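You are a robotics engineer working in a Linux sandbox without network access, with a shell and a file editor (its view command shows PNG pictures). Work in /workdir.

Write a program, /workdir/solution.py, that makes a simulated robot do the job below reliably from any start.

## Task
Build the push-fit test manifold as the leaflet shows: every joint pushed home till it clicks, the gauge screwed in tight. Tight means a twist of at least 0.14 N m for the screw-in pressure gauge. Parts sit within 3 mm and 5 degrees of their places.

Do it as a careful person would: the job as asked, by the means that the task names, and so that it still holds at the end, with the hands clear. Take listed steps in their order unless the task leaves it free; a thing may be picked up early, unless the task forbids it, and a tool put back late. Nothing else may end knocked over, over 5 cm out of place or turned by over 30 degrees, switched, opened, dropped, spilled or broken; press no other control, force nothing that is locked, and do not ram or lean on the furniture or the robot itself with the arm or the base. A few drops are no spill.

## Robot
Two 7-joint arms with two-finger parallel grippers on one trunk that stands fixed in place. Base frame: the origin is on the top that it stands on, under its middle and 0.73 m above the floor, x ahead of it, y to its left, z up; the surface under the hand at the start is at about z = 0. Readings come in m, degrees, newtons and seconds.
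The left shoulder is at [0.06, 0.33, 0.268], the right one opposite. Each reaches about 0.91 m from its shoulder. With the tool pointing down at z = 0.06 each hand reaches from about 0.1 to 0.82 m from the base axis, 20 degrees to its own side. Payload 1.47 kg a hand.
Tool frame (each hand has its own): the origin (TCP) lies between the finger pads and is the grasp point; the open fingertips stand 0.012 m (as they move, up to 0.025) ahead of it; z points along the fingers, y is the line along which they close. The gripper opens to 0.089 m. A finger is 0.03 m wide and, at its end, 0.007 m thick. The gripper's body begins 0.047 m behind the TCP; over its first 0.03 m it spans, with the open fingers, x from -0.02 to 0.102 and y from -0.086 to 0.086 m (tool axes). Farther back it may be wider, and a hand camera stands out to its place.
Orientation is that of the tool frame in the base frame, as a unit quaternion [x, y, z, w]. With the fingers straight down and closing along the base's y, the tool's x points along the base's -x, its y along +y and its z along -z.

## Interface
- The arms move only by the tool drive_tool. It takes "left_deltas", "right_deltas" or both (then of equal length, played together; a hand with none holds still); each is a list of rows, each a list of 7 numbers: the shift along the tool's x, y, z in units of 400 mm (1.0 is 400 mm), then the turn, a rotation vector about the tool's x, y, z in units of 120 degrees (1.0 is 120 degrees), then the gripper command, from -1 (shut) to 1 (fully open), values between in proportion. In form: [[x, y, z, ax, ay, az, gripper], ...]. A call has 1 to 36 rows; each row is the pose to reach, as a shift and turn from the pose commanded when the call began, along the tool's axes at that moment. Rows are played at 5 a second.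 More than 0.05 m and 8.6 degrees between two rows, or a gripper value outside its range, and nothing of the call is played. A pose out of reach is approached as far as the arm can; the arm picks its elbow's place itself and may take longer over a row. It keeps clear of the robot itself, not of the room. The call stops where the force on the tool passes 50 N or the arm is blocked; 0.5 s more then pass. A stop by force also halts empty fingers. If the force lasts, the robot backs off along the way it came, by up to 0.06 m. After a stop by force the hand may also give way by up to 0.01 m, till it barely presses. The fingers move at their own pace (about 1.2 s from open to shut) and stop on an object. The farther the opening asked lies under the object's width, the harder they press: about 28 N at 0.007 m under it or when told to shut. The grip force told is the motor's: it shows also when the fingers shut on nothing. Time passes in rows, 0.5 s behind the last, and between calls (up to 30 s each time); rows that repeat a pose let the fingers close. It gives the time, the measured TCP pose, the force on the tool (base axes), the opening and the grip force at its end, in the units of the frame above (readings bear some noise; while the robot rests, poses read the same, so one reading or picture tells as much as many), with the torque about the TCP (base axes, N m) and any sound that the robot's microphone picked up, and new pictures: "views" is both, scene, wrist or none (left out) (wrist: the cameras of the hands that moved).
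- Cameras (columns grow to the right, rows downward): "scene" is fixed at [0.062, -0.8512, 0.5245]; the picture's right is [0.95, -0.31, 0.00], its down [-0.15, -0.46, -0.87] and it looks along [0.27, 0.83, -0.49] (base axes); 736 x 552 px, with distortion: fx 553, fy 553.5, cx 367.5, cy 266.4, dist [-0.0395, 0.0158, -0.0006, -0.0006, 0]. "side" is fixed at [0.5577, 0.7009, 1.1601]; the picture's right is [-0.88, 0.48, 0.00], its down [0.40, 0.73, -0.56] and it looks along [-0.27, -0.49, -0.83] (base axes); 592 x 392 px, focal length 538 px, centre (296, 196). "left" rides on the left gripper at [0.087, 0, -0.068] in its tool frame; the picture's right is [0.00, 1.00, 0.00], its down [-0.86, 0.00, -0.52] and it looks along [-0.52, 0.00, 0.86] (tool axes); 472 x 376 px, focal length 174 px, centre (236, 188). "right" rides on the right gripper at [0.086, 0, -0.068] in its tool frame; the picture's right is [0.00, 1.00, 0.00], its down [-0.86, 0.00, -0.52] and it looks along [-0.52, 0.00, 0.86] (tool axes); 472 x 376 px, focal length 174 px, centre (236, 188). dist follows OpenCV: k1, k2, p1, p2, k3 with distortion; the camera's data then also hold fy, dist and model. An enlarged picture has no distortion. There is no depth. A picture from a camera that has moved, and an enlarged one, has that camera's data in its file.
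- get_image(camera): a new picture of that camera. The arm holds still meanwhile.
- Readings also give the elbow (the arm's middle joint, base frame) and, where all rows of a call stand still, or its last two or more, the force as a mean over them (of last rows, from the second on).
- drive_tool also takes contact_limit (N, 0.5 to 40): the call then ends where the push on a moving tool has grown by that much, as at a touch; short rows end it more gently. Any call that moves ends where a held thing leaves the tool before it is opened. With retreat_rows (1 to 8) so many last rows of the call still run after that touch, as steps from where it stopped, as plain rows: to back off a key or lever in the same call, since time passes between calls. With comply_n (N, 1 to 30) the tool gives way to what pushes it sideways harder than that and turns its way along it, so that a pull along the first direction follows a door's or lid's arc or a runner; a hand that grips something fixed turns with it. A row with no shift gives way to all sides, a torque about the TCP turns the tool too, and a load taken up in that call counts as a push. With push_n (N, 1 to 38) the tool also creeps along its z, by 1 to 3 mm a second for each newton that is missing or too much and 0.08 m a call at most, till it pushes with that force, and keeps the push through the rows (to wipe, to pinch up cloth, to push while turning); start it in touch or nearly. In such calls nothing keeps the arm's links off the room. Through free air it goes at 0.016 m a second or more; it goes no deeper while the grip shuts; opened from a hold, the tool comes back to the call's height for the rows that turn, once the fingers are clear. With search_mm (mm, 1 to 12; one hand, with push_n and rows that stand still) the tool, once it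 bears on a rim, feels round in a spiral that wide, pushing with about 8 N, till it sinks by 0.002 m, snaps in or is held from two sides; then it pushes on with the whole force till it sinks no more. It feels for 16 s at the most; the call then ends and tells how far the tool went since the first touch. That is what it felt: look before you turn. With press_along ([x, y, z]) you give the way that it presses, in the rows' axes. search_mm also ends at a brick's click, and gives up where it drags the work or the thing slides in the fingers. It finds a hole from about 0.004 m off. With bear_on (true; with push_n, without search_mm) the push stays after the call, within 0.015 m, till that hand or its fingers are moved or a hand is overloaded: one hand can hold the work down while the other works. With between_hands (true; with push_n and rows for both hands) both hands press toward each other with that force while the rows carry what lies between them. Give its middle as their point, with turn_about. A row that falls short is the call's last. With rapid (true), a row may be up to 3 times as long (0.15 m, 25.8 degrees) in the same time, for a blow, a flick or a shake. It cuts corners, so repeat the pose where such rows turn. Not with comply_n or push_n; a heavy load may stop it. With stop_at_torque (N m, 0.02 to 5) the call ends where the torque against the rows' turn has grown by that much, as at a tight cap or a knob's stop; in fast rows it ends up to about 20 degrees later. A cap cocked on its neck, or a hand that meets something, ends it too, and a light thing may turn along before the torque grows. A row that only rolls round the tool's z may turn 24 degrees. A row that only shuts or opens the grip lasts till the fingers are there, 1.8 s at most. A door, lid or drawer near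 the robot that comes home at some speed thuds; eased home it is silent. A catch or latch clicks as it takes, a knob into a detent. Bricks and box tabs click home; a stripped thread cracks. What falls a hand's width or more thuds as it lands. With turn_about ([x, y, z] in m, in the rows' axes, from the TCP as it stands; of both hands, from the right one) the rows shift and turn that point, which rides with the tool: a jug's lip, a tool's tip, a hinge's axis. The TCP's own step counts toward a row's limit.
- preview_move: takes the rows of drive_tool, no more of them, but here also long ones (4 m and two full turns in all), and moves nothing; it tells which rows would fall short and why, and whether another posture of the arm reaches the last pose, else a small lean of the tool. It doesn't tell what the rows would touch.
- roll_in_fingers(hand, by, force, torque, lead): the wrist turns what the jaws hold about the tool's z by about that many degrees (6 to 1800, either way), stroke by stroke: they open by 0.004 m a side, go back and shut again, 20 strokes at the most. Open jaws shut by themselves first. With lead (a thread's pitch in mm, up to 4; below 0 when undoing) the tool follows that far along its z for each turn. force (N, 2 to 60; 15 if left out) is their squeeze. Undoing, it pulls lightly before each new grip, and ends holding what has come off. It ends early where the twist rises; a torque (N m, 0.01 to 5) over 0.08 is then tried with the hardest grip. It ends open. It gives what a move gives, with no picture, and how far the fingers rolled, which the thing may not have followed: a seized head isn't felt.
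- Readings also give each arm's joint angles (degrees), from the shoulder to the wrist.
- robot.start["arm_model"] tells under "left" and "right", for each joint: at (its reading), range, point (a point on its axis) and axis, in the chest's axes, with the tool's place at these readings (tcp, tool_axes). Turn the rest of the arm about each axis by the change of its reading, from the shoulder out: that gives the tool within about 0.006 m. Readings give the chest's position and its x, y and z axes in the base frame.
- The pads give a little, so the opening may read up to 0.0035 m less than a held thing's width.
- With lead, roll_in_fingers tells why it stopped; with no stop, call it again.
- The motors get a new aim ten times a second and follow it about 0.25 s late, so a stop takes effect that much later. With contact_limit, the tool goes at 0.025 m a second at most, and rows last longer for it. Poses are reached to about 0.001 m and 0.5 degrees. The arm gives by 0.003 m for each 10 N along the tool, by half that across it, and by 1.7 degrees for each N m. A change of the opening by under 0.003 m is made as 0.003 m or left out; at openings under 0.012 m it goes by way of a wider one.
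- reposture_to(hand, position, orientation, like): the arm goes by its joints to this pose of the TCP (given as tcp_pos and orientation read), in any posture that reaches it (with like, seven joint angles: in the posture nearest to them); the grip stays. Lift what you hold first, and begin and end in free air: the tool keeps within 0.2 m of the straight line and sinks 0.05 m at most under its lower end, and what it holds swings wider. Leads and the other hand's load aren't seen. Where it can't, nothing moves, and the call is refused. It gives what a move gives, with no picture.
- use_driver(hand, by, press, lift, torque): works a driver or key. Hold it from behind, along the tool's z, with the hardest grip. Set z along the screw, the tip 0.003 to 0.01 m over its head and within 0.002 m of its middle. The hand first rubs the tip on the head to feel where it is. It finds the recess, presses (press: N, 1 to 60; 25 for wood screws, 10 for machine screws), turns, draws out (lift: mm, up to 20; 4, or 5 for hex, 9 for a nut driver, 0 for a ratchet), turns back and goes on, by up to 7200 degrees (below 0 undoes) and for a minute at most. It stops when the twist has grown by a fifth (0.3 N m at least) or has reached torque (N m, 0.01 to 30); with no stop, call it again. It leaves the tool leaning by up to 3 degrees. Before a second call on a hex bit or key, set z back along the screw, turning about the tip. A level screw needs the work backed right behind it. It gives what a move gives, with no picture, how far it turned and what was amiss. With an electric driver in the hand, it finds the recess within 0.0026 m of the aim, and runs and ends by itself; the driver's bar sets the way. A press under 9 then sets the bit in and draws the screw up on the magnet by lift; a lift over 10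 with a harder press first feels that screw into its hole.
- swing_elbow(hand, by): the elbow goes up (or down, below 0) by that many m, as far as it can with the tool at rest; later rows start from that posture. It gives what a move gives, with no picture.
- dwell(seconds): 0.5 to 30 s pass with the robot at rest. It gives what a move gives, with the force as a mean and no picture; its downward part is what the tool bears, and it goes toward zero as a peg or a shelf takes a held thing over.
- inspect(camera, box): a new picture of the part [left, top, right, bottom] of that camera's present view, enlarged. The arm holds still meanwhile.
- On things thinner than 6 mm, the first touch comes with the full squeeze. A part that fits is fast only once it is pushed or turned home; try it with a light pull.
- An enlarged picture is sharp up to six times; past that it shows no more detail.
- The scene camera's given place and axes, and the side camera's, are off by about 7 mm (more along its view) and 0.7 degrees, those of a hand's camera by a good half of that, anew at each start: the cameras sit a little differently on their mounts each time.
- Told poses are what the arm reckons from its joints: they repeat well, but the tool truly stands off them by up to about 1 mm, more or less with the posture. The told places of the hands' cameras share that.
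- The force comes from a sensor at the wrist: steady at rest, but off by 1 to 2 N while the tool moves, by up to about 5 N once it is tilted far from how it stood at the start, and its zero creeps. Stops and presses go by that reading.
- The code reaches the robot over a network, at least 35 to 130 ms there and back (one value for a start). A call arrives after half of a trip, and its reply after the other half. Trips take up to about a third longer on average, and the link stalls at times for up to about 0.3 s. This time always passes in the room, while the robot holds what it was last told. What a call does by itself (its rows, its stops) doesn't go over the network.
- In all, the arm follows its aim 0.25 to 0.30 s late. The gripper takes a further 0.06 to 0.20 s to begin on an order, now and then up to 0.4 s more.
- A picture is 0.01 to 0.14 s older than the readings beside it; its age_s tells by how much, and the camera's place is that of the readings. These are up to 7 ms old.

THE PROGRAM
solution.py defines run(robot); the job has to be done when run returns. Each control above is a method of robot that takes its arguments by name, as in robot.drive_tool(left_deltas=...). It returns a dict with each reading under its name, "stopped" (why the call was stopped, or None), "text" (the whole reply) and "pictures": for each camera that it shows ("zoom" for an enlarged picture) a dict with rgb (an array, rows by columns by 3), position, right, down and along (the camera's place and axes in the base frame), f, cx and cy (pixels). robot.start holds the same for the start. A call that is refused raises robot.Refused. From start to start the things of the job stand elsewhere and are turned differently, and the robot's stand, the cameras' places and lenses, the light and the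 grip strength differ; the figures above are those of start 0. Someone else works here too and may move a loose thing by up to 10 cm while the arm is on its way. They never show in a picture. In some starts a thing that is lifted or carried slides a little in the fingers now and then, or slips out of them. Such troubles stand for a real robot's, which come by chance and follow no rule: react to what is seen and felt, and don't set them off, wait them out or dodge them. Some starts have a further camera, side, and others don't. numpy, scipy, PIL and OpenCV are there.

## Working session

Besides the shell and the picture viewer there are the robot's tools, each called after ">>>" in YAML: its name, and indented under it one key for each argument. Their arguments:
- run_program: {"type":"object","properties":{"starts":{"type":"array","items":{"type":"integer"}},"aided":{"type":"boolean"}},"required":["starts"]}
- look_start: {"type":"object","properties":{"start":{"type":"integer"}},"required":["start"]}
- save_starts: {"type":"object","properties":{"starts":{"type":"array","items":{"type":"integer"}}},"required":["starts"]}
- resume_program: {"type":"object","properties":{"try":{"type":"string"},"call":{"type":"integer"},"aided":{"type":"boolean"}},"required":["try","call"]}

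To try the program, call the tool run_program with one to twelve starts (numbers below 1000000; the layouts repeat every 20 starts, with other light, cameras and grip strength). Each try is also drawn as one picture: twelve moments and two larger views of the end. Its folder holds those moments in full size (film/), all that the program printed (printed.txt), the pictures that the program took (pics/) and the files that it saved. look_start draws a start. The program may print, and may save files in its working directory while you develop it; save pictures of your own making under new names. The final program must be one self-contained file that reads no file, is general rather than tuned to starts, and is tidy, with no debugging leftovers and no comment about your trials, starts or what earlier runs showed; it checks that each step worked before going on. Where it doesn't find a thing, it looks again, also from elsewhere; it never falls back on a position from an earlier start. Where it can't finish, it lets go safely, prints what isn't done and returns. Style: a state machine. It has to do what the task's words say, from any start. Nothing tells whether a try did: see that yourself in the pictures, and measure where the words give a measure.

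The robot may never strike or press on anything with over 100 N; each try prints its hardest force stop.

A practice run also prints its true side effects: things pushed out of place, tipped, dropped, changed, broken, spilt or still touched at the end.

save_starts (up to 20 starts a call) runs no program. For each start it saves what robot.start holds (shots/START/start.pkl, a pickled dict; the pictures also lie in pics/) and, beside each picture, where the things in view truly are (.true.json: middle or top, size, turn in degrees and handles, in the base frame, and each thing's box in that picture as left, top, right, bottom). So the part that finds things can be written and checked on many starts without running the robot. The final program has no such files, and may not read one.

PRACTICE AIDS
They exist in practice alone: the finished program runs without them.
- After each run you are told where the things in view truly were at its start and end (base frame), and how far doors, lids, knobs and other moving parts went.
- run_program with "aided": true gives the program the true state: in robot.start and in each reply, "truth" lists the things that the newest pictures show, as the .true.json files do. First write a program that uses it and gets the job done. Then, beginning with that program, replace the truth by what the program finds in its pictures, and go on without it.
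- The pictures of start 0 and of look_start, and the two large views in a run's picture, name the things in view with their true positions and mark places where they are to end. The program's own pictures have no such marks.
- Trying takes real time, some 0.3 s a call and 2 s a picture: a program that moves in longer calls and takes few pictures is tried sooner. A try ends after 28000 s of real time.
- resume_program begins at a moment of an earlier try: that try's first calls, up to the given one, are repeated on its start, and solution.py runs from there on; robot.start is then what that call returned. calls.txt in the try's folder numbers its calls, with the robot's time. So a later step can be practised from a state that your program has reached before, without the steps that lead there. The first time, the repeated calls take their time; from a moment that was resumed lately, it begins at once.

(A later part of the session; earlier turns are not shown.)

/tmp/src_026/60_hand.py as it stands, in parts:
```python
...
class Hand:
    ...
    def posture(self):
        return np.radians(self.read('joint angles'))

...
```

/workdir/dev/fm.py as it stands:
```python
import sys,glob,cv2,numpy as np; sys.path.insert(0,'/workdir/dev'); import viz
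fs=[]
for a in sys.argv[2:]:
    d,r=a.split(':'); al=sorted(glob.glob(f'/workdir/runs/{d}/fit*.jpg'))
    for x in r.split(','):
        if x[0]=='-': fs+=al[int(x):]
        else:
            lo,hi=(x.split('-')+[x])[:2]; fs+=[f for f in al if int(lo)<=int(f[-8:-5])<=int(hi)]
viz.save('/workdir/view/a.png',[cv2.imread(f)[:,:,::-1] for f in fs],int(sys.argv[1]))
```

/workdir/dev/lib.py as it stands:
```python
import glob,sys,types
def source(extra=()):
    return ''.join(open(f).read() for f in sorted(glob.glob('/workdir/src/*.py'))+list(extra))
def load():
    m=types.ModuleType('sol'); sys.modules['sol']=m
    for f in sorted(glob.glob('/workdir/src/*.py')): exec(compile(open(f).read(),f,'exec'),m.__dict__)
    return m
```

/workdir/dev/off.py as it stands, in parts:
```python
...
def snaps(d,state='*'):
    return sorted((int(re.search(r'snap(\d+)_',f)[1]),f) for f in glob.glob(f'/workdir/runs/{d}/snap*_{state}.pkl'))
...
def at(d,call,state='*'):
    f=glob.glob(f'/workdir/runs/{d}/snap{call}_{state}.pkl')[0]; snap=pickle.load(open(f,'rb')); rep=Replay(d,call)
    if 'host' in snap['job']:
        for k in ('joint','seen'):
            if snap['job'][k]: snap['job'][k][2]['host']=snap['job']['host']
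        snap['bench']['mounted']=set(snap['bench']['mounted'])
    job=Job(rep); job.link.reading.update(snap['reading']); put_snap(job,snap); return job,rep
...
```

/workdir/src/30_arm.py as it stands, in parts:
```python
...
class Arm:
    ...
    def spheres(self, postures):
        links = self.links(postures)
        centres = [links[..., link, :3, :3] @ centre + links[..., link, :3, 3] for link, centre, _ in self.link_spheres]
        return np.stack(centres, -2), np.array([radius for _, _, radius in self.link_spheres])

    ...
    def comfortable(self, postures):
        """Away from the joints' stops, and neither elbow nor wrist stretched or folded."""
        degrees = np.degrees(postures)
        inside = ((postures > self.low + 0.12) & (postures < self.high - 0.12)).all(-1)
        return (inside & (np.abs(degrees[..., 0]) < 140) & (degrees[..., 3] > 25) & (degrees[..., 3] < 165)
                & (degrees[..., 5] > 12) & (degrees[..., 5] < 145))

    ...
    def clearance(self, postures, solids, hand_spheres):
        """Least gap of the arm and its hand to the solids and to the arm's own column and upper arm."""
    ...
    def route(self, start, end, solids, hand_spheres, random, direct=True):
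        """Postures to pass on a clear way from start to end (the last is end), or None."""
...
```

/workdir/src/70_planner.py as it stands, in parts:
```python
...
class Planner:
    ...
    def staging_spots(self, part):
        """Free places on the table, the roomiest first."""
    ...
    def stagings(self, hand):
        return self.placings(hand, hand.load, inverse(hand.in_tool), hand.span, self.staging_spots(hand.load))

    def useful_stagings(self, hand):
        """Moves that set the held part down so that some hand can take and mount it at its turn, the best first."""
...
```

>>> run_program:
  starts: [123,126,132,133,134,139,120,125]

```text
start 123: the program ran to its end; ended at 253 s after 108 calls; force stops 0; side effects: push valve is still touched; picture: runs/028_start123/film.png
truly, at the start (base frame, m): red-taped copper pipe middle [0.295, 0.335, 0.07], turned -90.0 degrees; blue-taped copper pipe middle [0.295, 0.275, 0.043], turned -90.0 degrees; green-taped copper pipe middle [0.215, 0.335, 0.055], turned -90.0 degrees; push-fit gauge fitting middle [0.159, -0.278, 0.013], turned 168.0 degrees; screw-in pressure gauge middle [0.348, -0.11, 0.022], turned 70.0 degrees; push-fit relief valve middle [0.138, -0.065, 0.012], turned 152.0 degrees; push-fit shut-off valve middle [0.207, -0.378, 0.016], turned -113.0 degrees; yellow-taped copper pipe middle [0.209, 0.415, 0.008], turned -63.0 degrees; push-fit stop end middle [0.277, -0.108, 0.016], turned 163.0 degrees; leaflet middle [0.524, 0.0, 0.133], turned -90.0 degrees
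truly, at the end (base frame, m): red-taped copper pipe middle [0.295, 0.335, 0.07], turned -90.0 degrees; blue-taped copper pipe middle [0.295, 0.275, 0.043], turned -90.0 degrees; green-taped copper pipe middle [0.215, 0.335, 0.055], turned -90.0 degrees; push-fit gauge fitting middle [0.159, -0.278, 0.013], turned 168.0 degrees; screw-in pressure gauge middle [0.348, -0.11, 0.022], turned 70.0 degrees; push-fit relief valve middle [0.459, 0.34, 0.012], turned -65.0 degrees; push-fit shut-off valve middle [0.236, -0.39, 0.109], turned -114.0 degrees; yellow-taped copper pipe middle [0.209, 0.415, 0.008], turned -63.0 degrees; push-fit stop end middle [0.277, -0.108, 0.016], turned 163.0 degrees
set_down: no way to get a hand there
set_down: no way to get a hand there
set_down: no way to get a hand there
set_down: no way to get a hand there
set_down: no way to get a hand there
set_down: no way to get a hand there
set_down: no way to get a hand there
set_down: no way to get a hand there
set_down: no way to get a hand there
set_down: no way to get a hand there
set_down: no way to get a hand there
set_down: no way to get a hand there
set_down: no way to get a hand there
Not done: red pipe, blue pipe, green pipe, gauge fitting, gauge, relief valve, shut-off valve, yellow pipe, stop end
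clock 241.1 cpu 137

start 126: the program ran to its end; ended at 918 s after 465 calls; force stops 0; side effects: none; picture: runs/028_start126/film.png
truly, at the start (base frame, m): red-taped copper pipe middle [0.295, 0.335, 0.07], turned -90.0 degrees; blue-taped copper pipe middle [0.295, 0.275, 0.043], turned -90.0 degrees; green-taped copper pipe middle [0.215, 0.335, 0.055], turned -90.0 degrees; push-fit gauge fitting middle [0.289, -0.522, 0.013], turned -167.0 degrees; screw-in pressure gauge middle [0.344, -0.23, 0.022], turned 67.0 degrees; push-fit relief valve middle [0.277, -0.183, 0.013], turned 96.0 degrees; push-fit shut-off valve middle [0.292, 0.029, 0.011], turned -150.0 degrees; yellow-taped copper pipe middle [0.147, 0.009, 0.008], turned -3.0 degrees; push-fit stop end middle [0.06, -0.207, 0.016], turned -133.0 degrees; leaflet middle [0.523, 0.047, 0.133], turned -88.0 degrees
truly, at the end (base frame, m): red-taped copper pipe middle [0.215, 0.0, 0.117], turned -28.0 degrees; blue-taped copper pipe middle [0.215, 0.095, 0.09], turned -48.0 degrees; green-taped copper pipe middle [0.215, -0.095, 0.102], turned -17.0 degrees; push-fit gauge fitting middle [0.215, 0.0, 0.183], turned 17.0 degrees; screw-in pressure gauge middle [0.215, 0.0, 0.214], turned 117.0 degrees; push-fit relief valve middle [0.215, -0.095, 0.166], turned -15.0 degrees; push-fit shut-off valve middle [0.21, 0.095, 0.144], turned -89.0 degrees; yellow-taped copper pipe middle [0.215, 0.095, 0.191], turned 15.0 degrees; push-fit stop end middle [0.216, 0.095, 0.216], turned -119.0 degrees
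The manifold is built.
clock 918.4 cpu 261

start 132: the program ran to its end; ended at 1341 s after 658 calls; force stops 0; side effects: none; picture: runs/028_start132/film.png
truly, at the start (base frame, m): red-taped copper pipe middle [0.295, 0.435, 0.07], turned -90.0 degrees; blue-taped copper pipe middle [0.295, 0.375, 0.043], turned -90.0 degrees; green-taped copper pipe middle [0.215, 0.435, 0.055], turned -90.0 degrees; push-fit gauge fitting middle [0.156, -0.094, 0.013], turned -92.0 degrees; screw-in pressure gauge middle [0.036, -0.186, 0.022], turned -167.0 degrees; push-fit relief valve middle [0.331, -0.297, 0.018], turned 131.0 degrees; push-fit shut-off valve middle [0.214, -0.195, 0.019], turned 114.0 degrees; yellow-taped copper pipe middle [0.275, 0.166, 0.008], turned -13.0 degrees; push-fit stop end middle [0.192, -0.269, 0.021], turned 43.0 degrees; leaflet middle [0.524, 0.1, 0.133], turned -90.0 degrees
truly, at the end (base frame, m): red-taped copper pipe middle [0.215, 0.1, 0.117], turned -45.0 degrees; blue-taped copper pipe middle [0.215, 0.195, 0.09], turned -9.0 degrees; green-taped copper pipe middle [0.215, 0.005, 0.102], turned -44.0 degrees; push-fit gauge fitting middle [0.215, 0.1, 0.183], turned 44.0 degrees; screw-in pressure gauge middle [0.215, 0.1, 0.214], turned -121.0 degrees; push-fit relief valve middle [0.215, 0.005, 0.166], turned -81.0 degrees; push-fit shut-off valve middle [0.21, 0.195, 0.144], turned -90.0 degrees; yellow-taped copper pipe middle [0.215, 0.195, 0.191], turned 15.0 degrees; push-fit stop end middle [0.215, 0.195, 0.217], turned 1.0 degrees
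set_down: the left arm was stopped on its way: stopped (left hand): the held thing left the tool; the commanded pose is now the measured one
carry: the left arm was stopped on its way: stopped (left hand): the held thing left the tool; the commanded pose is now the measured one
twist: the fingers closed to 38 mm on the shut-off valve
twist: the fingers closed to 34 mm on the shut-off valve
The manifold is built.
clock 1340.9 cpu 416

start 133: the program ran to its end; ended at 962 s after 461 calls; force stops 0; side effects: none; picture: runs/028_start133/film.png
truly, at the start (base frame, m): red-taped copper pipe middle [0.395, 0.385, 0.07], turned -90.0 degrees; blue-taped copper pipe middle [0.395, 0.325, 0.043], turned -90.0 degrees; green-taped copper pipe middle [0.315, 0.385, 0.055], turned -90.0 degrees; push-fit gauge fitting middle [0.596, -0.255, 0.013], turned -17.0 degrees; screw-in pressure gauge middle [0.216, -0.304, 0.022], turned -48.0 degrees; push-fit relief valve middle [0.45, -0.017, 0.013], turned 23.0 degrees; push-fit shut-off valve middle [0.303, -0.156, 0.015], turned 83.0 degrees; yellow-taped copper pipe middle [0.397, 0.115, 0.008], turned 18.0 degrees; push-fit stop end middle [0.47, -0.109, 0.016], turned 148.0 degrees; leaflet middle [0.628, 0.005, 0.133], turned -90.0 degrees
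truly, at the end (base frame, m): red-taped copper pipe middle [0.315, 0.05, 0.117], turned -137.0 degrees; blue-taped copper pipe middle [0.315, 0.145, 0.09], turned -51.0 degrees; green-taped copper pipe middle [0.315, -0.045, 0.102], turned -180.0 degrees; push-fit gauge fitting middle [0.315, 0.05, 0.183], turned -59.0 degrees; screw-in pressure gauge middle [0.315, 0.05, 0.214], turned -35.0 degrees; push-fit relief valve middle [0.315, -0.044, 0.166], turned -27.0 degrees; push-fit shut-off valve middle [0.31, 0.145, 0.144], turned -92.0 degrees; yellow-taped copper pipe middle [0.316, 0.145, 0.191], turned -176.0 degrees; push-fit stop end middle [0.316, 0.145, 0.216], turned 101.0 degrees
The manifold is built.
clock 961.6 cpu 238

start 134: the program ran to its end; ended at 892 s after 553 calls; force stops 0; side effects: none; picture: runs/028_start134/film.png
truly, at the start (base frame, m): red-taped copper pipe middle [0.345, 0.335, 0.07], turned -90.0 degrees; blue-taped copper pipe middle [0.345, 0.275, 0.043], turned -90.0 degrees; green-taped copper pipe middle [0.265, 0.335, 0.055], turned -90.0 degrees; push-fit gauge fitting middle [0.403, -0.191, 0.013], turned 74.0 degrees; screw-in pressure gauge middle [0.254, -0.412, 0.027], turned -128.0 degrees; push-fit relief valve middle [0.321, -0.514, 0.012], turned 57.0 degrees; push-fit shut-off valve middle [0.357, -0.131, 0.011], turned -107.0 degrees; yellow-taped copper pipe middle [0.185, 0.353, 0.008], turned -98.0 degrees; push-fit stop end middle [0.324, 0.061, 0.016], turned -121.0 degrees; leaflet middle [0.556, -0.05, 0.133], turned -85.0 degrees
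truly, at the end (base frame, m): red-taped copper pipe middle [0.265, 0.0, 0.117], turned -29.0 degrees; blue-taped copper pipe middle [0.265, 0.095, 0.09], turned -76.0 degrees; green-taped copper pipe middle [0.265, -0.095, 0.102], turned -31.0 degrees; push-fit gauge fitting middle [0.265, 0.0, 0.183], turned 45.0 degrees; screw-in pressure gauge middle [0.579, 0.275, 0.025], turned -150.0 degrees; push-fit relief valve middle [0.321, -0.514, 0.012], turned 57.0 degrees; push-fit shut-off valve middle [0.357, -0.131, 0.011], turned -107.0 degrees; yellow-taped copper pipe middle [0.5, -0.4, 0.007], turned 30.0 degrees; push-fit stop end middle [0.324, 0.061, 0.016], turned -121.0 degrees; leaflet middle [0.556, -0.05, 0.133], turned -85.0 degrees
grip: the right hand was stopped short: out of reach
grip: the fingers met something on their way down to the yellow pipe
grip: the lift was stopped
grip: the lift was stopped
Not done: gauge, relief valve, shut-off valve, yellow pipe, stop end
clock 892.0 cpu 260

start 139: the program ran to its end; ended at 1029 s after 501 calls; force stops 0; side effects: none; picture: runs/028_start139/film.png
truly, at the start (base frame, m): red-taped copper pipe middle [0.395, 0.385, 0.07], turned -90.0 degrees; blue-taped copper pipe middle [0.395, 0.325, 0.043], turned -90.0 degrees; green-taped copper pipe middle [0.315, 0.385, 0.055], turned -90.0 degrees; push-fit gauge fitting middle [0.513, -0.206, 0.013], turned 100.0 degrees; screw-in pressure gauge middle [0.131, 0.04, 0.022], turned -74.0 degrees; push-fit relief valve middle [0.557, -0.127, 0.012], turned -67.0 degrees; push-fit shut-off valve middle [0.336, -0.182, 0.016], turned 163.0 degrees; yellow-taped copper pipe middle [0.377, 0.124, 0.008], turned -115.0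 degrees; push-fit stop end middle [0.365, -0.257, 0.021], turned 0.0 degrees; leaflet middle [0.587, 0.168, 0.133], turned -83.0 degrees
truly, at the end (base frame, m): red-taped copper pipe middle [0.315, 0.05, 0.117], turned -104.0 degrees; blue-taped copper pipe middle [0.315, 0.145, 0.09], turned -86.0 degrees; green-taped copper pipe middle [0.315, -0.045, 0.102], turned -36.0 degrees; push-fit gauge fitting middle [0.315, 0.05, 0.183], turned 60.0 degrees; screw-in pressure gauge middle [0.315, 0.05, 0.214], turned -68.0 degrees; push-fit relief valve middle [0.315, -0.045, 0.166], turned -20.0 degrees; push-fit shut-off valve middle [0.31, 0.145, 0.144], turned -91.0 degrees; yellow-taped copper pipe middle [0.315, 0.145, 0.191], turned -104.0 degrees; push-fit stop end middle [0.315, 0.145, 0.217], turned 81.0 degrees
twist: the fingers met something on their way down to the shut-off valve
grip: the yellow pipe has moved
approach: the yellow pipe is no longer where it was
The manifold is built.
clock 1029.4 cpu 278

start 120: the program ran to its end; ended at 1111 s after 530 calls; force stops 0; side effects: none; picture: runs/028_start120/film.png
truly, at the start (base frame, m): red-taped copper pipe middle [0.345, 0.385, 0.07], turned -90.0 degrees; blue-taped copper pipe middle [0.345, 0.325, 0.043], turned -90.0 degrees; green-taped copper pipe middle [0.265, 0.385, 0.055], turned -90.0 degrees; push-fit gauge fitting middle [0.376, -0.017, 0.013], turned -160.0 degrees; screw-in pressure gauge middle [0.425, -0.101, 0.022], turned -178.0 degrees; push-fit relief valve middle [0.221, -0.437, 0.012], turned -83.0 degrees; push-fit shut-off valve middle [0.388, -0.221, 0.016], turned 93.0 degrees; yellow-taped copper pipe middle [0.384, 0.142,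 0.008], turned -45.0 degrees; push-fit stop end middle [0.091, -0.231, 0.016], turned -59.0 degrees; leaflet middle [0.551, 0.174, 0.133], turned -84.0 degrees
truly, at the end (base frame, m): red-taped copper pipe middle [0.265, 0.05, 0.117], turned -86.0 degrees; blue-taped copper pipe middle [0.265, 0.145, 0.09], turned -52.0 degrees; green-taped copper pipe middle [0.265, -0.045, 0.102], turned 164.0 degrees; push-fit gauge fitting middle [0.265, 0.05, 0.183], turned 45.0 degrees; screw-in pressure gauge middle [0.265, 0.05, 0.214], turned -128.0 degrees; push-fit relief valve middle [0.265, -0.045, 0.166], turned -35.0 degrees; push-fit shut-off valve middle [0.26, 0.145, 0.144], turned -93.0 degrees; yellow-taped copper pipe middle [0.384, 0.142, 0.008], turned -45.0 degrees; push-fit stop end middle [0.56, -0.18, 0.016], turned 46.0 degrees
Not done: shut-off valve, yellow pipe, stop end
clock 1110.8 cpu 317

start 125: the program ran to its end; ended at 1086 s after 554 calls; force stops 0; side effects: none; picture: runs/028_start125/film.png
truly, at the start (base frame, m): red-taped copper pipe middle [0.395, 0.335, 0.07], turned -90.0 degrees; blue-taped copper pipe middle [0.395, 0.275, 0.043], turned -90.0 degrees; green-taped copper pipe middle [0.315, 0.335, 0.055], turned -90.0 degrees; push-fit gauge fitting middle [0.229, -0.462, 0.013], turned -123.0 degrees; screw-in pressure gauge middle [0.516, -0.376, 0.022], turned -139.0 degrees; push-fit relief valve middle [0.476, -0.07, 0.012], turned -16.0 degrees; push-fit shut-off valve middle [0.197, -0.111, 0.011], turned -143.0 degrees; yellow-taped copper pipe middle [0.24, 0.135, 0.008], turned -144.0 degrees; push-fit stop end middle [0.404, 0.034, 0.016], turned -173.0 degrees; leaflet middle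 [0.628, -0.03, 0.133], turned -90.0 degrees
truly, at the end (base frame, m): red-taped copper pipe middle [0.315, 0.0, 0.117], turned -178.0 degrees; blue-taped copper pipe middle [0.315, 0.095, 0.09], turned -48.0 degrees; green-taped copper pipe middle [0.315, -0.095, 0.102], turned -49.0 degrees; push-fit gauge fitting middle [0.315, 0.0, 0.183], turned -25.0 degrees; screw-in pressure gauge middle [0.315, 0.0, 0.214], turned -90.0 degrees; push-fit relief valve middle [0.315, -0.095, 0.166], turned -27.0 degrees; push-fit shut-off valve middle [0.31, 0.095, 0.144], turned -90.0 degrees; yellow-taped copper pipe middle [0.315, 0.096, 0.191], turned 107.0 degrees; push-fit stop end middle [0.316, 0.096, 0.216], turned -174.0 degrees
grip: the gauge fitting has moved
approach: the gauge fitting is no longer where it was
carry: the right arm was stopped on its way: stopped (right hand): the held thing left the tool; the commanded pose is now the measured one
grip: the lift was stopped
search: the right arm was stopped on its way: stopped (right hand): the held thing left the tool; the commanded pose is now the measured one
carry: the right arm was stopped on its way: stopped (right hand): the held thing left the tool; the commanded pose is now the measured one
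The manifold is built.
clock 1086.5 cpu 326
```

```bash
cd /workdir; sed -n '/== release shut-off/,$p' runs/028_start120/log.txt | grep -v '^[0-9]* repos' | sed 's/  */ /g; s/ T \[[^]]*\]//; s/the force on the tool changed.*/TOUCH/' | cut -c1-150 | head -62
```

```text
== release shut-off valve call 337
338 drive r 1 t 723.7 [282. 141.5 124.1] F [-0.5 -0.1 -0.4] w 0.0388 0.0 
339 drive r 4 t 725.2 [316.2 132.9 159.9] F [ 0.1 0.2 -0.7] w 0.0388 0.0 
== check shut-off valve call 339
341 drive l 1 t 729.9 [219.8 519.9 429.7] F [0. 0.2 0. ] w 0.0624 0.0 
343 drive r 1 t 732.0 [327.6 110.7 277. ] F [-0.5 -0.1 -0.6] w 0.0388 0.0 
 fit 81 shut-off valve support 0.77 moved [ 0.1 0. -1. ] [ 0.2 0.1 -5.1] at [265.1 144.7 106. ] lean 0.2
 fit 81 blue pipe support 0.77 moved [0. 0. 0.] [0. 0. 0.] at [265. 144.7 52. ] lean 0.0
== twist shut-off valve call 344
346 drive r 1 t 742.9 [264.9 145.3 277.2] F [-0.7 -0.2 -0.4] w 0.0468 0.0 
347 drive r 4 t 744.4 [264.6 144.8 211.9] F [-0.6 -0.2 -0.2] w 0.0468 0.0 
348 drive r 1 t 745.2 [264.8 144.9 205.5] F [-0.4 0. -0.8] w 0.0468 0.2 
349 drive r 10 {'contact_limit': 6} t 747.8 [265.4 144.9 177.2] F [-0.4 0. -0.1] w 0.0468 0.0 
350 drive r 1 t 749.3 [265. 145.2 178.4] F [-0.9 1.4 0.6] w 0.0256 28.2 
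351 drive r 15 t 753.0 [265.5 145.1 178.3] F [-0.2 -0.3 0.3] w 0.0256 27.7 
352 drive r 1 t 754.6 [265.8 144.8 177. ] F [-0.7 0. -0.3] w 0.0463 0.0 
353 drive r 6 t 756.5 [265.3 144.6 213.3] F [-0.3 -0.1 -0.7] w 0.0463 0.2 
354 drive r 4 t 757.9 [265. 145.3 277.9] F [ 0.1 -0.1 -0.4] w 0.0463 0.1 
== check shut-off valve call 354
357 drive r 1 t 763.0 [315.4 95.4 277.2] F [-0.4 -0.1 -0.5] w 0.0463 0.1 
 fit 82 shut-off valve support 0.75 moved [-0.3 0.3 -2.6] [-0.5 -1.2 -0.1] at [263.9 145.8 104.4] lean 1.3
 fit 82 blue pipe support 0.84 moved [0. 0. 0.] [0. 0. 0.] at [265. 144.7 52. ] lean 0.0
== twist shut-off valve call 358
360 drive r 1 t 771.4 [307.9 145. 222.1] F [ 0. -0.3 -0.5] w 0.0463 0.1 
361 drive r 4 t 773.0 [275.7 144.8 165.5] F [-0.3 0.1 -0.5] w 0.0463 0.1 
362 drive r 1 t 773.9 [276. 145.1 158.8] F [-0.5 0.1 0.1] w 0.0463 0.1 
363 drive r 10 {'contact_limit': 6} t 776.5 [275.8 144.6 130.8] F [-0.9 -0.3 -0.4] w 0.0463 0.1 
364 drive r 1 t 778.0 [275.7 144.8 130.7] F [-0.5 0.7 -0.9] w 0.0267 28.1 
365 drive r 11 t 780.8 [273.8 151.7 130.7] F [-0.8 0.3 -0.5] w 0.0267 28.3 
366 drive r 1 t 782.1 [273.8 151.6 130.6] F [-0.5 -0.7 -0.4] w 0.0468 0.1 
367 drive r 5 t 783.7 [273.4 151.6 165. ] F [-0.1 0. -0.8] w 0.0468 0.1 
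368 drive r 4 t 785.2 [297.9 172.5 221.6] F [-0.3 -0.4 -0.8] w 0.0468 0.1 
== check shut-off valve call 368
370 drive r 1 t 789.0 [315. 94.6 276.8] F [-0.1 0.2 -0.5] w 0.0468 0.1 
 fit 83 shut-off valve support 0.73 moved [-0.4 0.4 -2.7] [-0.5 -0.8 -8.4] at [263.8 145.8 104.3] lean 1.0
 fit 83 blue pipe support 0.83 moved [0. 0. 0.] [0. 0. 0.] at [265. 144.7 52. ] lean 0.0
== twist shut-off valve call 371
374 drive r 1 t 800.2 [266.5 148.4 277.5] F [-0.7 -0.3 -0.2] w 0.0468 0.0 
375 drive r 4 t 801.8 [265.7 148.2 212.4] F [-0.8 -0.1 -0.1] w 0.0468 0.0 
376 drive r 1 t 802.7 [265.9 148.4 205.5] F [-0.4 0.1 -0.5] w 0.0468 0.1 
377 drive r 10 {'contact_limit': 6} t 805.3 [266.1 148.7 176.6] F [-0.5 0.5 -0.6] w 0.0468 0.1 
378 drive r 1 t 806.8 [265.9 148.5 177.7] F [ 0. 0.7 -0.5] w 0.0265 27.7 
379 drive r 11 t 809.7 [268.2 147.1 177.2] F [ 1.2 1.6 -0.2] w 0.0265 27.9 
380 drive r 1 t 810.9 [268.2 147.1 177.2] F [-0.6 0.2 -0.1] w 0.0472 0.1 
381 drive r 6 t 812.8 [268.5 146.6 212.2] F [-0.5 -0.1 -0.4] w 0.0472 0.0 
382 drive r 4 t 814.2 [268.2 146.5 277. ] F [-0.5 0.1 0.1] w 0.0472 0.0 
== check shut-off valve call 382
385 drive r 1 t 818.4 [315.3 94.8 277. ] F [-0.3 -0.2 0. ] w 0.0472 0.2 
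 fit 84 shut-off valve support 0.75 moved [-0.2 0.2 -2.5] [-0.6 -1.3 -0.1] at [263.9 145.7 104.5] lean 1.4
 fit 84 blue pipe support 0.76 moved [0. 0. 0.] [0. 0. 0.] at [265. 144.7 52. ] lean 0.0
== twist shut-off valve call 386
389 drive r 1 t 828.4 [308.1 145.1 221.9] F [-0.6 0. -0.2] w 0.0472 0.0 
390 drive r 4 t 829.8 [275.6 144.9 165.3] F [-0.8 0.3 -0.4] w 0.0472 0.1 
391 drive r 1 t 830.8 [276. 145.1 158.7] F [-0.5 -0.1 -0.3] w 0.0472 0.1 
392 drive r 10 {'contact_limit': 6} t 833.5 [276. 144.9 130.8] F [-0.6 0.1 -0.4] w 0.0472 0.1 
393 drive r 1 t 834.9 [276. 144.9 130.9] F [-0.9 0.5 -0.2] w 0.0267 27.9 
394 drive r 11 t 837.8 [273.6 151.5 130.8] F [-0.7 0.4 -0.3] w 0.0267 28.0 
395 drive r 1 t 839.0 [273.5 151.6 130.8] F [-0.4 -0.2 -0.2] w 0.0468 0.1 
396 drive r 5 t 840.7 [273.7 151.4 165.5] F [-0.7 0.4 -0.1] w 0.0468 0.1 
397 drive r 4 t 842.1 [297.7 173. 222.1] F [-0.3 -0.3 -0.4] w 0.0468 0.0 
== check shut-off valve call 397
399 drive r 1 t 846.1 [314.4 94.7 276.9] F [-0.7 0.4 -0.5] w 0.0468 0.0 
```

```bash
cd /workdir; grep -n '^==\|^!!\|pin_down' runs/028_start134/log.txt | sed 's/  */ /g' | cut -c1-120 | awk 'NR>3' | grep -v 'search\|next_step\|align\|seat\|push\|release\|check' | head -70
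```

```text
28: pin_down green pipe [264. 344. 50.] True [264.4 335.9 54.2] [-0. -0.01 1. ]
31: pin_down red pipe [345. 336. 70.] True [345.1 335.5 70. ] [-0. -0.01 1. ]
34: pin_down blue pipe [345. 275. 43.] True [344.6 275.5 41.6] [-0. -0.01 1. ]
37:== approach gauge call 54
48:== grip gauge call 59 pitch -30 [-9. 0. 36.] cost 3.22 left
60:== set_down gauge call 67
84:== approach yellow pipe call 81
97:== grip yellow pipe call 88 pitch -90 [-19. 0. 6.] cost 3.61 right
103:!! setback the right hand was stopped short: out of reach
104:== recover yellow pipe call 91
108:== approach yellow pipe call 93
117:== grip yellow pipe call 96 pitch -90 [-19. 0. 2.] cost 3.22 right
124:!! setback the fingers met something on their way down to the yellow pipe
125:== recover yellow pipe call 100
129:== approach yellow pipe call 102
139:== grip yellow pipe call 106 pitch -105 [-22. 0. 16.] cost 3.67 right
151:== set_down yellow pipe call 114
173:== approach red pipe call 127
180:== grip red pipe call 132 pitch -15 [-6. 0. 99.] cost 1.24 right
192:== carry red pipe call 140
236:== approach blue pipe call 159
244:== grip blue pipe call 165 pitch 0 [-0. 0. 51.] cost 0.51 right
256:== carry blue pipe call 173
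304:== approach green pipe call 194
311:== grip green pipe call 199 pitch -15 [-6. 0. 68.] cost 1.05 right
323:== carry green pipe call 207
368:== approach gauge fitting call 227
390:== grip gauge fitting call 238 pitch -90 [-13. 0. 10.] cost 0.54 left
402:== carry gauge fitting call 246
449:== approach gauge call 267
461:== grip gauge call 273 pitch 0 [-0. 0. 36.] cost 0.49 left
471:!! setback the lift was stopped
472:== recover gauge call 280
481: pin_down gauge [606. 19. 25.] False
484: pin_down gauge [535. 135. 25.] False
498: pin_down gauge [595. 273. 25.] True [594.3 274. 25. ] [ 0.95 -0.31 -0. ]
499:== approach gauge call 311
506:== grip gauge call 314 pitch -90 [-8. 0. 32.] cost 3.29 left
518:== set_down gauge call 322
533:== approach gauge call 332
540:== grip gauge call 335 pitch -90 [-8. 0. 32.] cost 2.68 left
552:== set_down gauge call 343
567:== approach gauge call 353
574:== grip gauge call 356 pitch -90 [-8. 0. 32.] cost 2.68 left
586:== set_down gauge call 364
601:== approach gauge call 374
608:== grip gauge call 377 pitch -90 [-8. 0. 32.] cost 2.68 left
620:== set_down gauge call 385
635:== approach gauge call 395
642:== grip gauge call 398 pitch -90 [-8. 0. 32.] cost 2.68 left
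654:== set_down gauge call 406
669:== approach gauge call 416
676:== grip gauge call 419 pitch -90 [-8. 0. 32.] cost 2.68 left
688:== set_down gauge call 427
703:== approach gauge call 437
710:== grip gauge call 440 pitch -90 [-8. 0. 32.] cost 2.68 left
722:== set_down gauge call 448
737:== approach gauge call 458
744:== grip gauge call 461 pitch -90 [-8. 0. 32.] cost 2.68 left
756:== set_down gauge call 469
771:== approach gauge call 479
778:== grip gauge call 482 pitch -90 [-8. 0. 32.] cost 2.68 left
790:== set_down gauge call 490
805:== approach gauge call 500
812:== grip gauge call 503 pitch -90 [-8. 0. 32.] cost 2.68 left
824:== set_down gauge call 511
839:== approach gauge call 521
846:== grip gauge call 524 pitch -90 [-8. 0. 32.] cost 2.68 left
858:== set_down gauge call 532
873:== approach gauge call 542
```

```bash
cd /workdir; python dev/fm.py 4 028_start120:81-84 028_start132:-0 2>/dev/null; grep -n 'check shut\|twist shut\|fit.*shut-off valve.*\|setback' runs/028_start132/log.txt | sed -n '/check shut/,$p' | sed 's/  */ /g' | cut -c1-130 | head -20; python dev/fm.py 4 028_start120:81-84
```

```text
761:== check shut-off valve call 456
766: fit 109 shut-off valve support 0.79 moved [ 0.3 -0.1 1.5] [-0.2 0.8 -0.9] at [216. 195.2 108.5] lean 0.8
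768:== twist shut-off valve call 461
782:== check shut-off valve call 474
785: fit 110 shut-off valve support 0.69 moved [-0.3 0.3 -2. ] [-0.8 -0.4 0.1] at [213.3 196.3 105. ] lean 0.9
787:== twist shut-off valve call 477
795:!! setback the fingers closed to 38 mm on the shut-off valve
801:== check shut-off valve call 488
807: fit 111 shut-off valve support 0.75 moved [-0.5 -0.6 -1.7] [-0.4 0.6 -1.9] at [214. 194.5 105.3] lean 0.7
846: fit 118 shut-off valve support 0.70 moved [ 0.1 0.8 -1.2] [0. 0. 0.] at [214.6 195.9 105.8] lean 0.0
847: fit 118 shut-off valve support 0.72 moved [ 0.1 0.8 -1.2] [0. 0. 0.] at [214.6 195.9 105.8] lean 0.0
854: fit 120 shut-off valve support 0.69 moved [ 0.2 0.8 -1. ] [0. 0. 0.] at [214.7 195.9 106. ] lean 0.0
855: fit 120 shut-off valve support 0.70 moved [ 0.2 0.8 -1. ] [0. 0. 0.] at [214.7 195.9 106. ] lean 0.0
953:== check shut-off valve call 566
958: fit 132 shut-off valve support 0.53 moved [-0.3 0.2 1. ] [1. 0.8 0.1] at [215.7 193.7 108. ] lean 1.3
960:== twist shut-off valve call 571
972:== check shut-off valve call 582
976: fit 133 shut-off valve support 0.54 moved [0.4 0.4 1.6] [ 0.8 0.8 -17.1] at [215.9 193.5 108.6] lean 1.1
978:== twist shut-off valve call 586
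990:== check shut-off valve call 597
```

View /workdir/view/a.png

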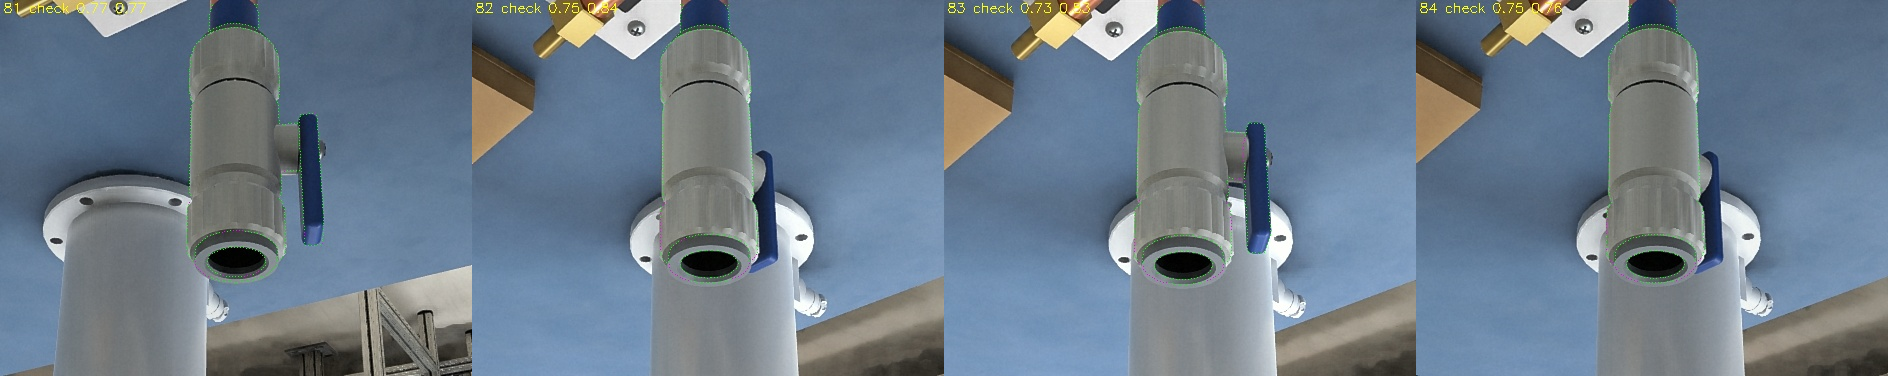

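```bash
cd /workdir; sed -n '/== grip shut-off/,$p' runs/028_start123/log.txt | sed 's/  */ /g; s/ T \[[^]]*\]//' | cut -c1-170 | head -40; cd dev; cat > t49.py <<'E'
from off import *
d='028_start123'
c=[c for c,f in snaps(d,'set_down')][1]; job,rep=at(d,c,'set_down'); h=job.hand; pl=job.planner
t=time.time(); ms=pl.useful_stagings(h); print(len(ms),time.time()-t, len(pl.stagings(h)),pl.staging_spots(h.load))
print(np.degrees(h.posture).round(), h.arm.comfortable(h.posture))
solids=job.bench.solids(h.load)+h.other.solids()
print('clear',h.arm.clearance(h.posture[None],solids,h.spheres()))
for m in ms[:4]:
    t=time.time(); w=h.arm.route(h.posture,m.posture,solids,h.spheres(),pl.random); print(m.goal[:3,3],np.degrees(m.posture).round(),m.cost,w and len(w),time.time()-t)
print(h.in_tool, h.span, h.load.pose)
E
python t49.py
```

```text
== grip shut-off valve call 87 pitch -120 [-17. 0. 4.] cost 3.84 right
88 drive r 5 t 230.5 [ 237.8 -387.2 72.2] F [ 0.4 -0.3 -0.1] w 0.0471 0.1 
 fit 14 shut-off valve support 0.58 moved [ 0.4 -0.2 0. ] [ 0.2 -0.1 -0.1] at [ 242.4 -389.2 20.4] lean 92.3
 fit 14 shut-off valve support 0.62 moved [ 0.4 -0.2 0. ] [ 0.2 -0.1 -0.1] at [ 242.4 -389.2 20.4] lean 92.3
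 resemblance 0.22 grip
90 drive r 1 t 231.9 [ 238. -387.3 66.1] F [ 0.5 -0.6 0. ] w 0.0471 0.1 
91 drive r 10 {'contact_limit': 6} t 234.4 [ 238.3 -387.1 37.8] F [ 0.6 -0.4 -0.3] w 0.0471 0.0 
92 drive r 1 t 236.0 [ 237.9 -387. 37.6] F [ 0.5 -0.5 0. ] w 0.0255 28.4 
93 drive r 6 t 237.7 [ 238. -387.4 73. ] F [ 0.4 -0.4 -0.6] w 0.0255 27.7 
94 drive r 4 t 239.1 [ 265.4 -398.8 130.5] F [ 0.1 -0.3 -0.7] w 0.0255 28.0 
 in_tool [13.7 -0. 14.4] [-0.875 -0.001 0.484]
 fit 15 shut-off valve support 0.53 moved [ 0.3 -0.2 -2. ] [ 6.7 -1.7 0.2] at [ 270.3 -401.2 111.3] lean 91.2
== set_down shut-off valve call 95
!! setback no way to get a hand there
== recover shut-off valve call 95
96 drive l 1 t 241.1 [219.9 520.2 430.5] F [-0.3 0.5 -0.1] w 0.0432 0.0 
 in_tool [14. 0.1 14.7] [-0.872 -0.001 0.489]
 fit 16 shut-off valve support 0.57 moved [ 1.1 -0.3 -0.4] [13.5 -6.3 0.3] at [ 271.3 -401.5 110.9] lean 91.5
== set_down shut-off valve call 97
!! setback no way to get a hand there
== recover shut-off valve call 97
 in_tool [14. 0.2 14.8] [-0.875 -0.002 0.484]
 fit 17 shut-off valve support 0.60 moved [-0.1 -0. -0.1] [ 7.7 -3.1 0.2] at [ 271.3 -401.5 110.8] lean 91.2
== set_down shut-off valve call 98
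!! setback no way to get a hand there
== recover shut-off valve call 98
 in_tool [14. 0.2 14.8] [-0.876 -0.002 0.482]
 fit 18 shut-off valve support 0.61 moved [-0. 0. -0.1] [ 9.6 -4.1 0.2] at [ 271.3 -401.5 110.8] lean 91.0
== set_down shut-off valve call 99
!! setback no way to get a hand there
== recover shut-off valve call 99
 in_tool [14. 0.2 14.9] [-0.881 -0.003 0.473]
 fit 19 shut-off valve support 0.61 moved [-0.1 0. -0.1] [ 0.8 0.3 -0. ] at [ 271.2 -401.5 110.7] lean 90.4
== set_down shut-off valve call 100
!! setback no way to get a hand there
== recover shut-off valve call 100
 in_tool [14. 0.2 14.9] [-0.883 -0.003 0.469]
 fit 20 shut-off valve support 0.60 moved [-0. 0. -0.] [ 0.5 0. -0. ] at [ 271.2 -401.4 110.7] lean 90.2
== set_down shut-off valve call 101
!! setback no way to get a hand there
0 0.07301712036132812 0 [array([ 0.46 , -0.34 ,  0.003]), array([ 0.4  , -0.54 ,  0.003]), array([0.4  , 0.54 , 0.003]), array([0.2  , 0.54 , 0.003]), array([ 0.24 , -0.54 ,  0.003])]
[-20. -17.  -0. 151.   1.  74.   3.] True
clear [0.05]
[[ 0.2191 -0.4315 -0.8751  0.0137]
 [ 0.891   0.454  -0.0007 -0.    ]
 [ 0.3976 -0.7796  0.4839  0.0144]
 [ 0.      0.      0.      1.    ]] 0.026600000000000002 [[-0.3545 -0.1969 -0.9141  0.2703]
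 [-0.8223 -0.3997  0.405  -0.4012]
 [-0.4451  0.8952 -0.0202  0.1113]
 [ 0.      0.      0.      1.    ]]
```

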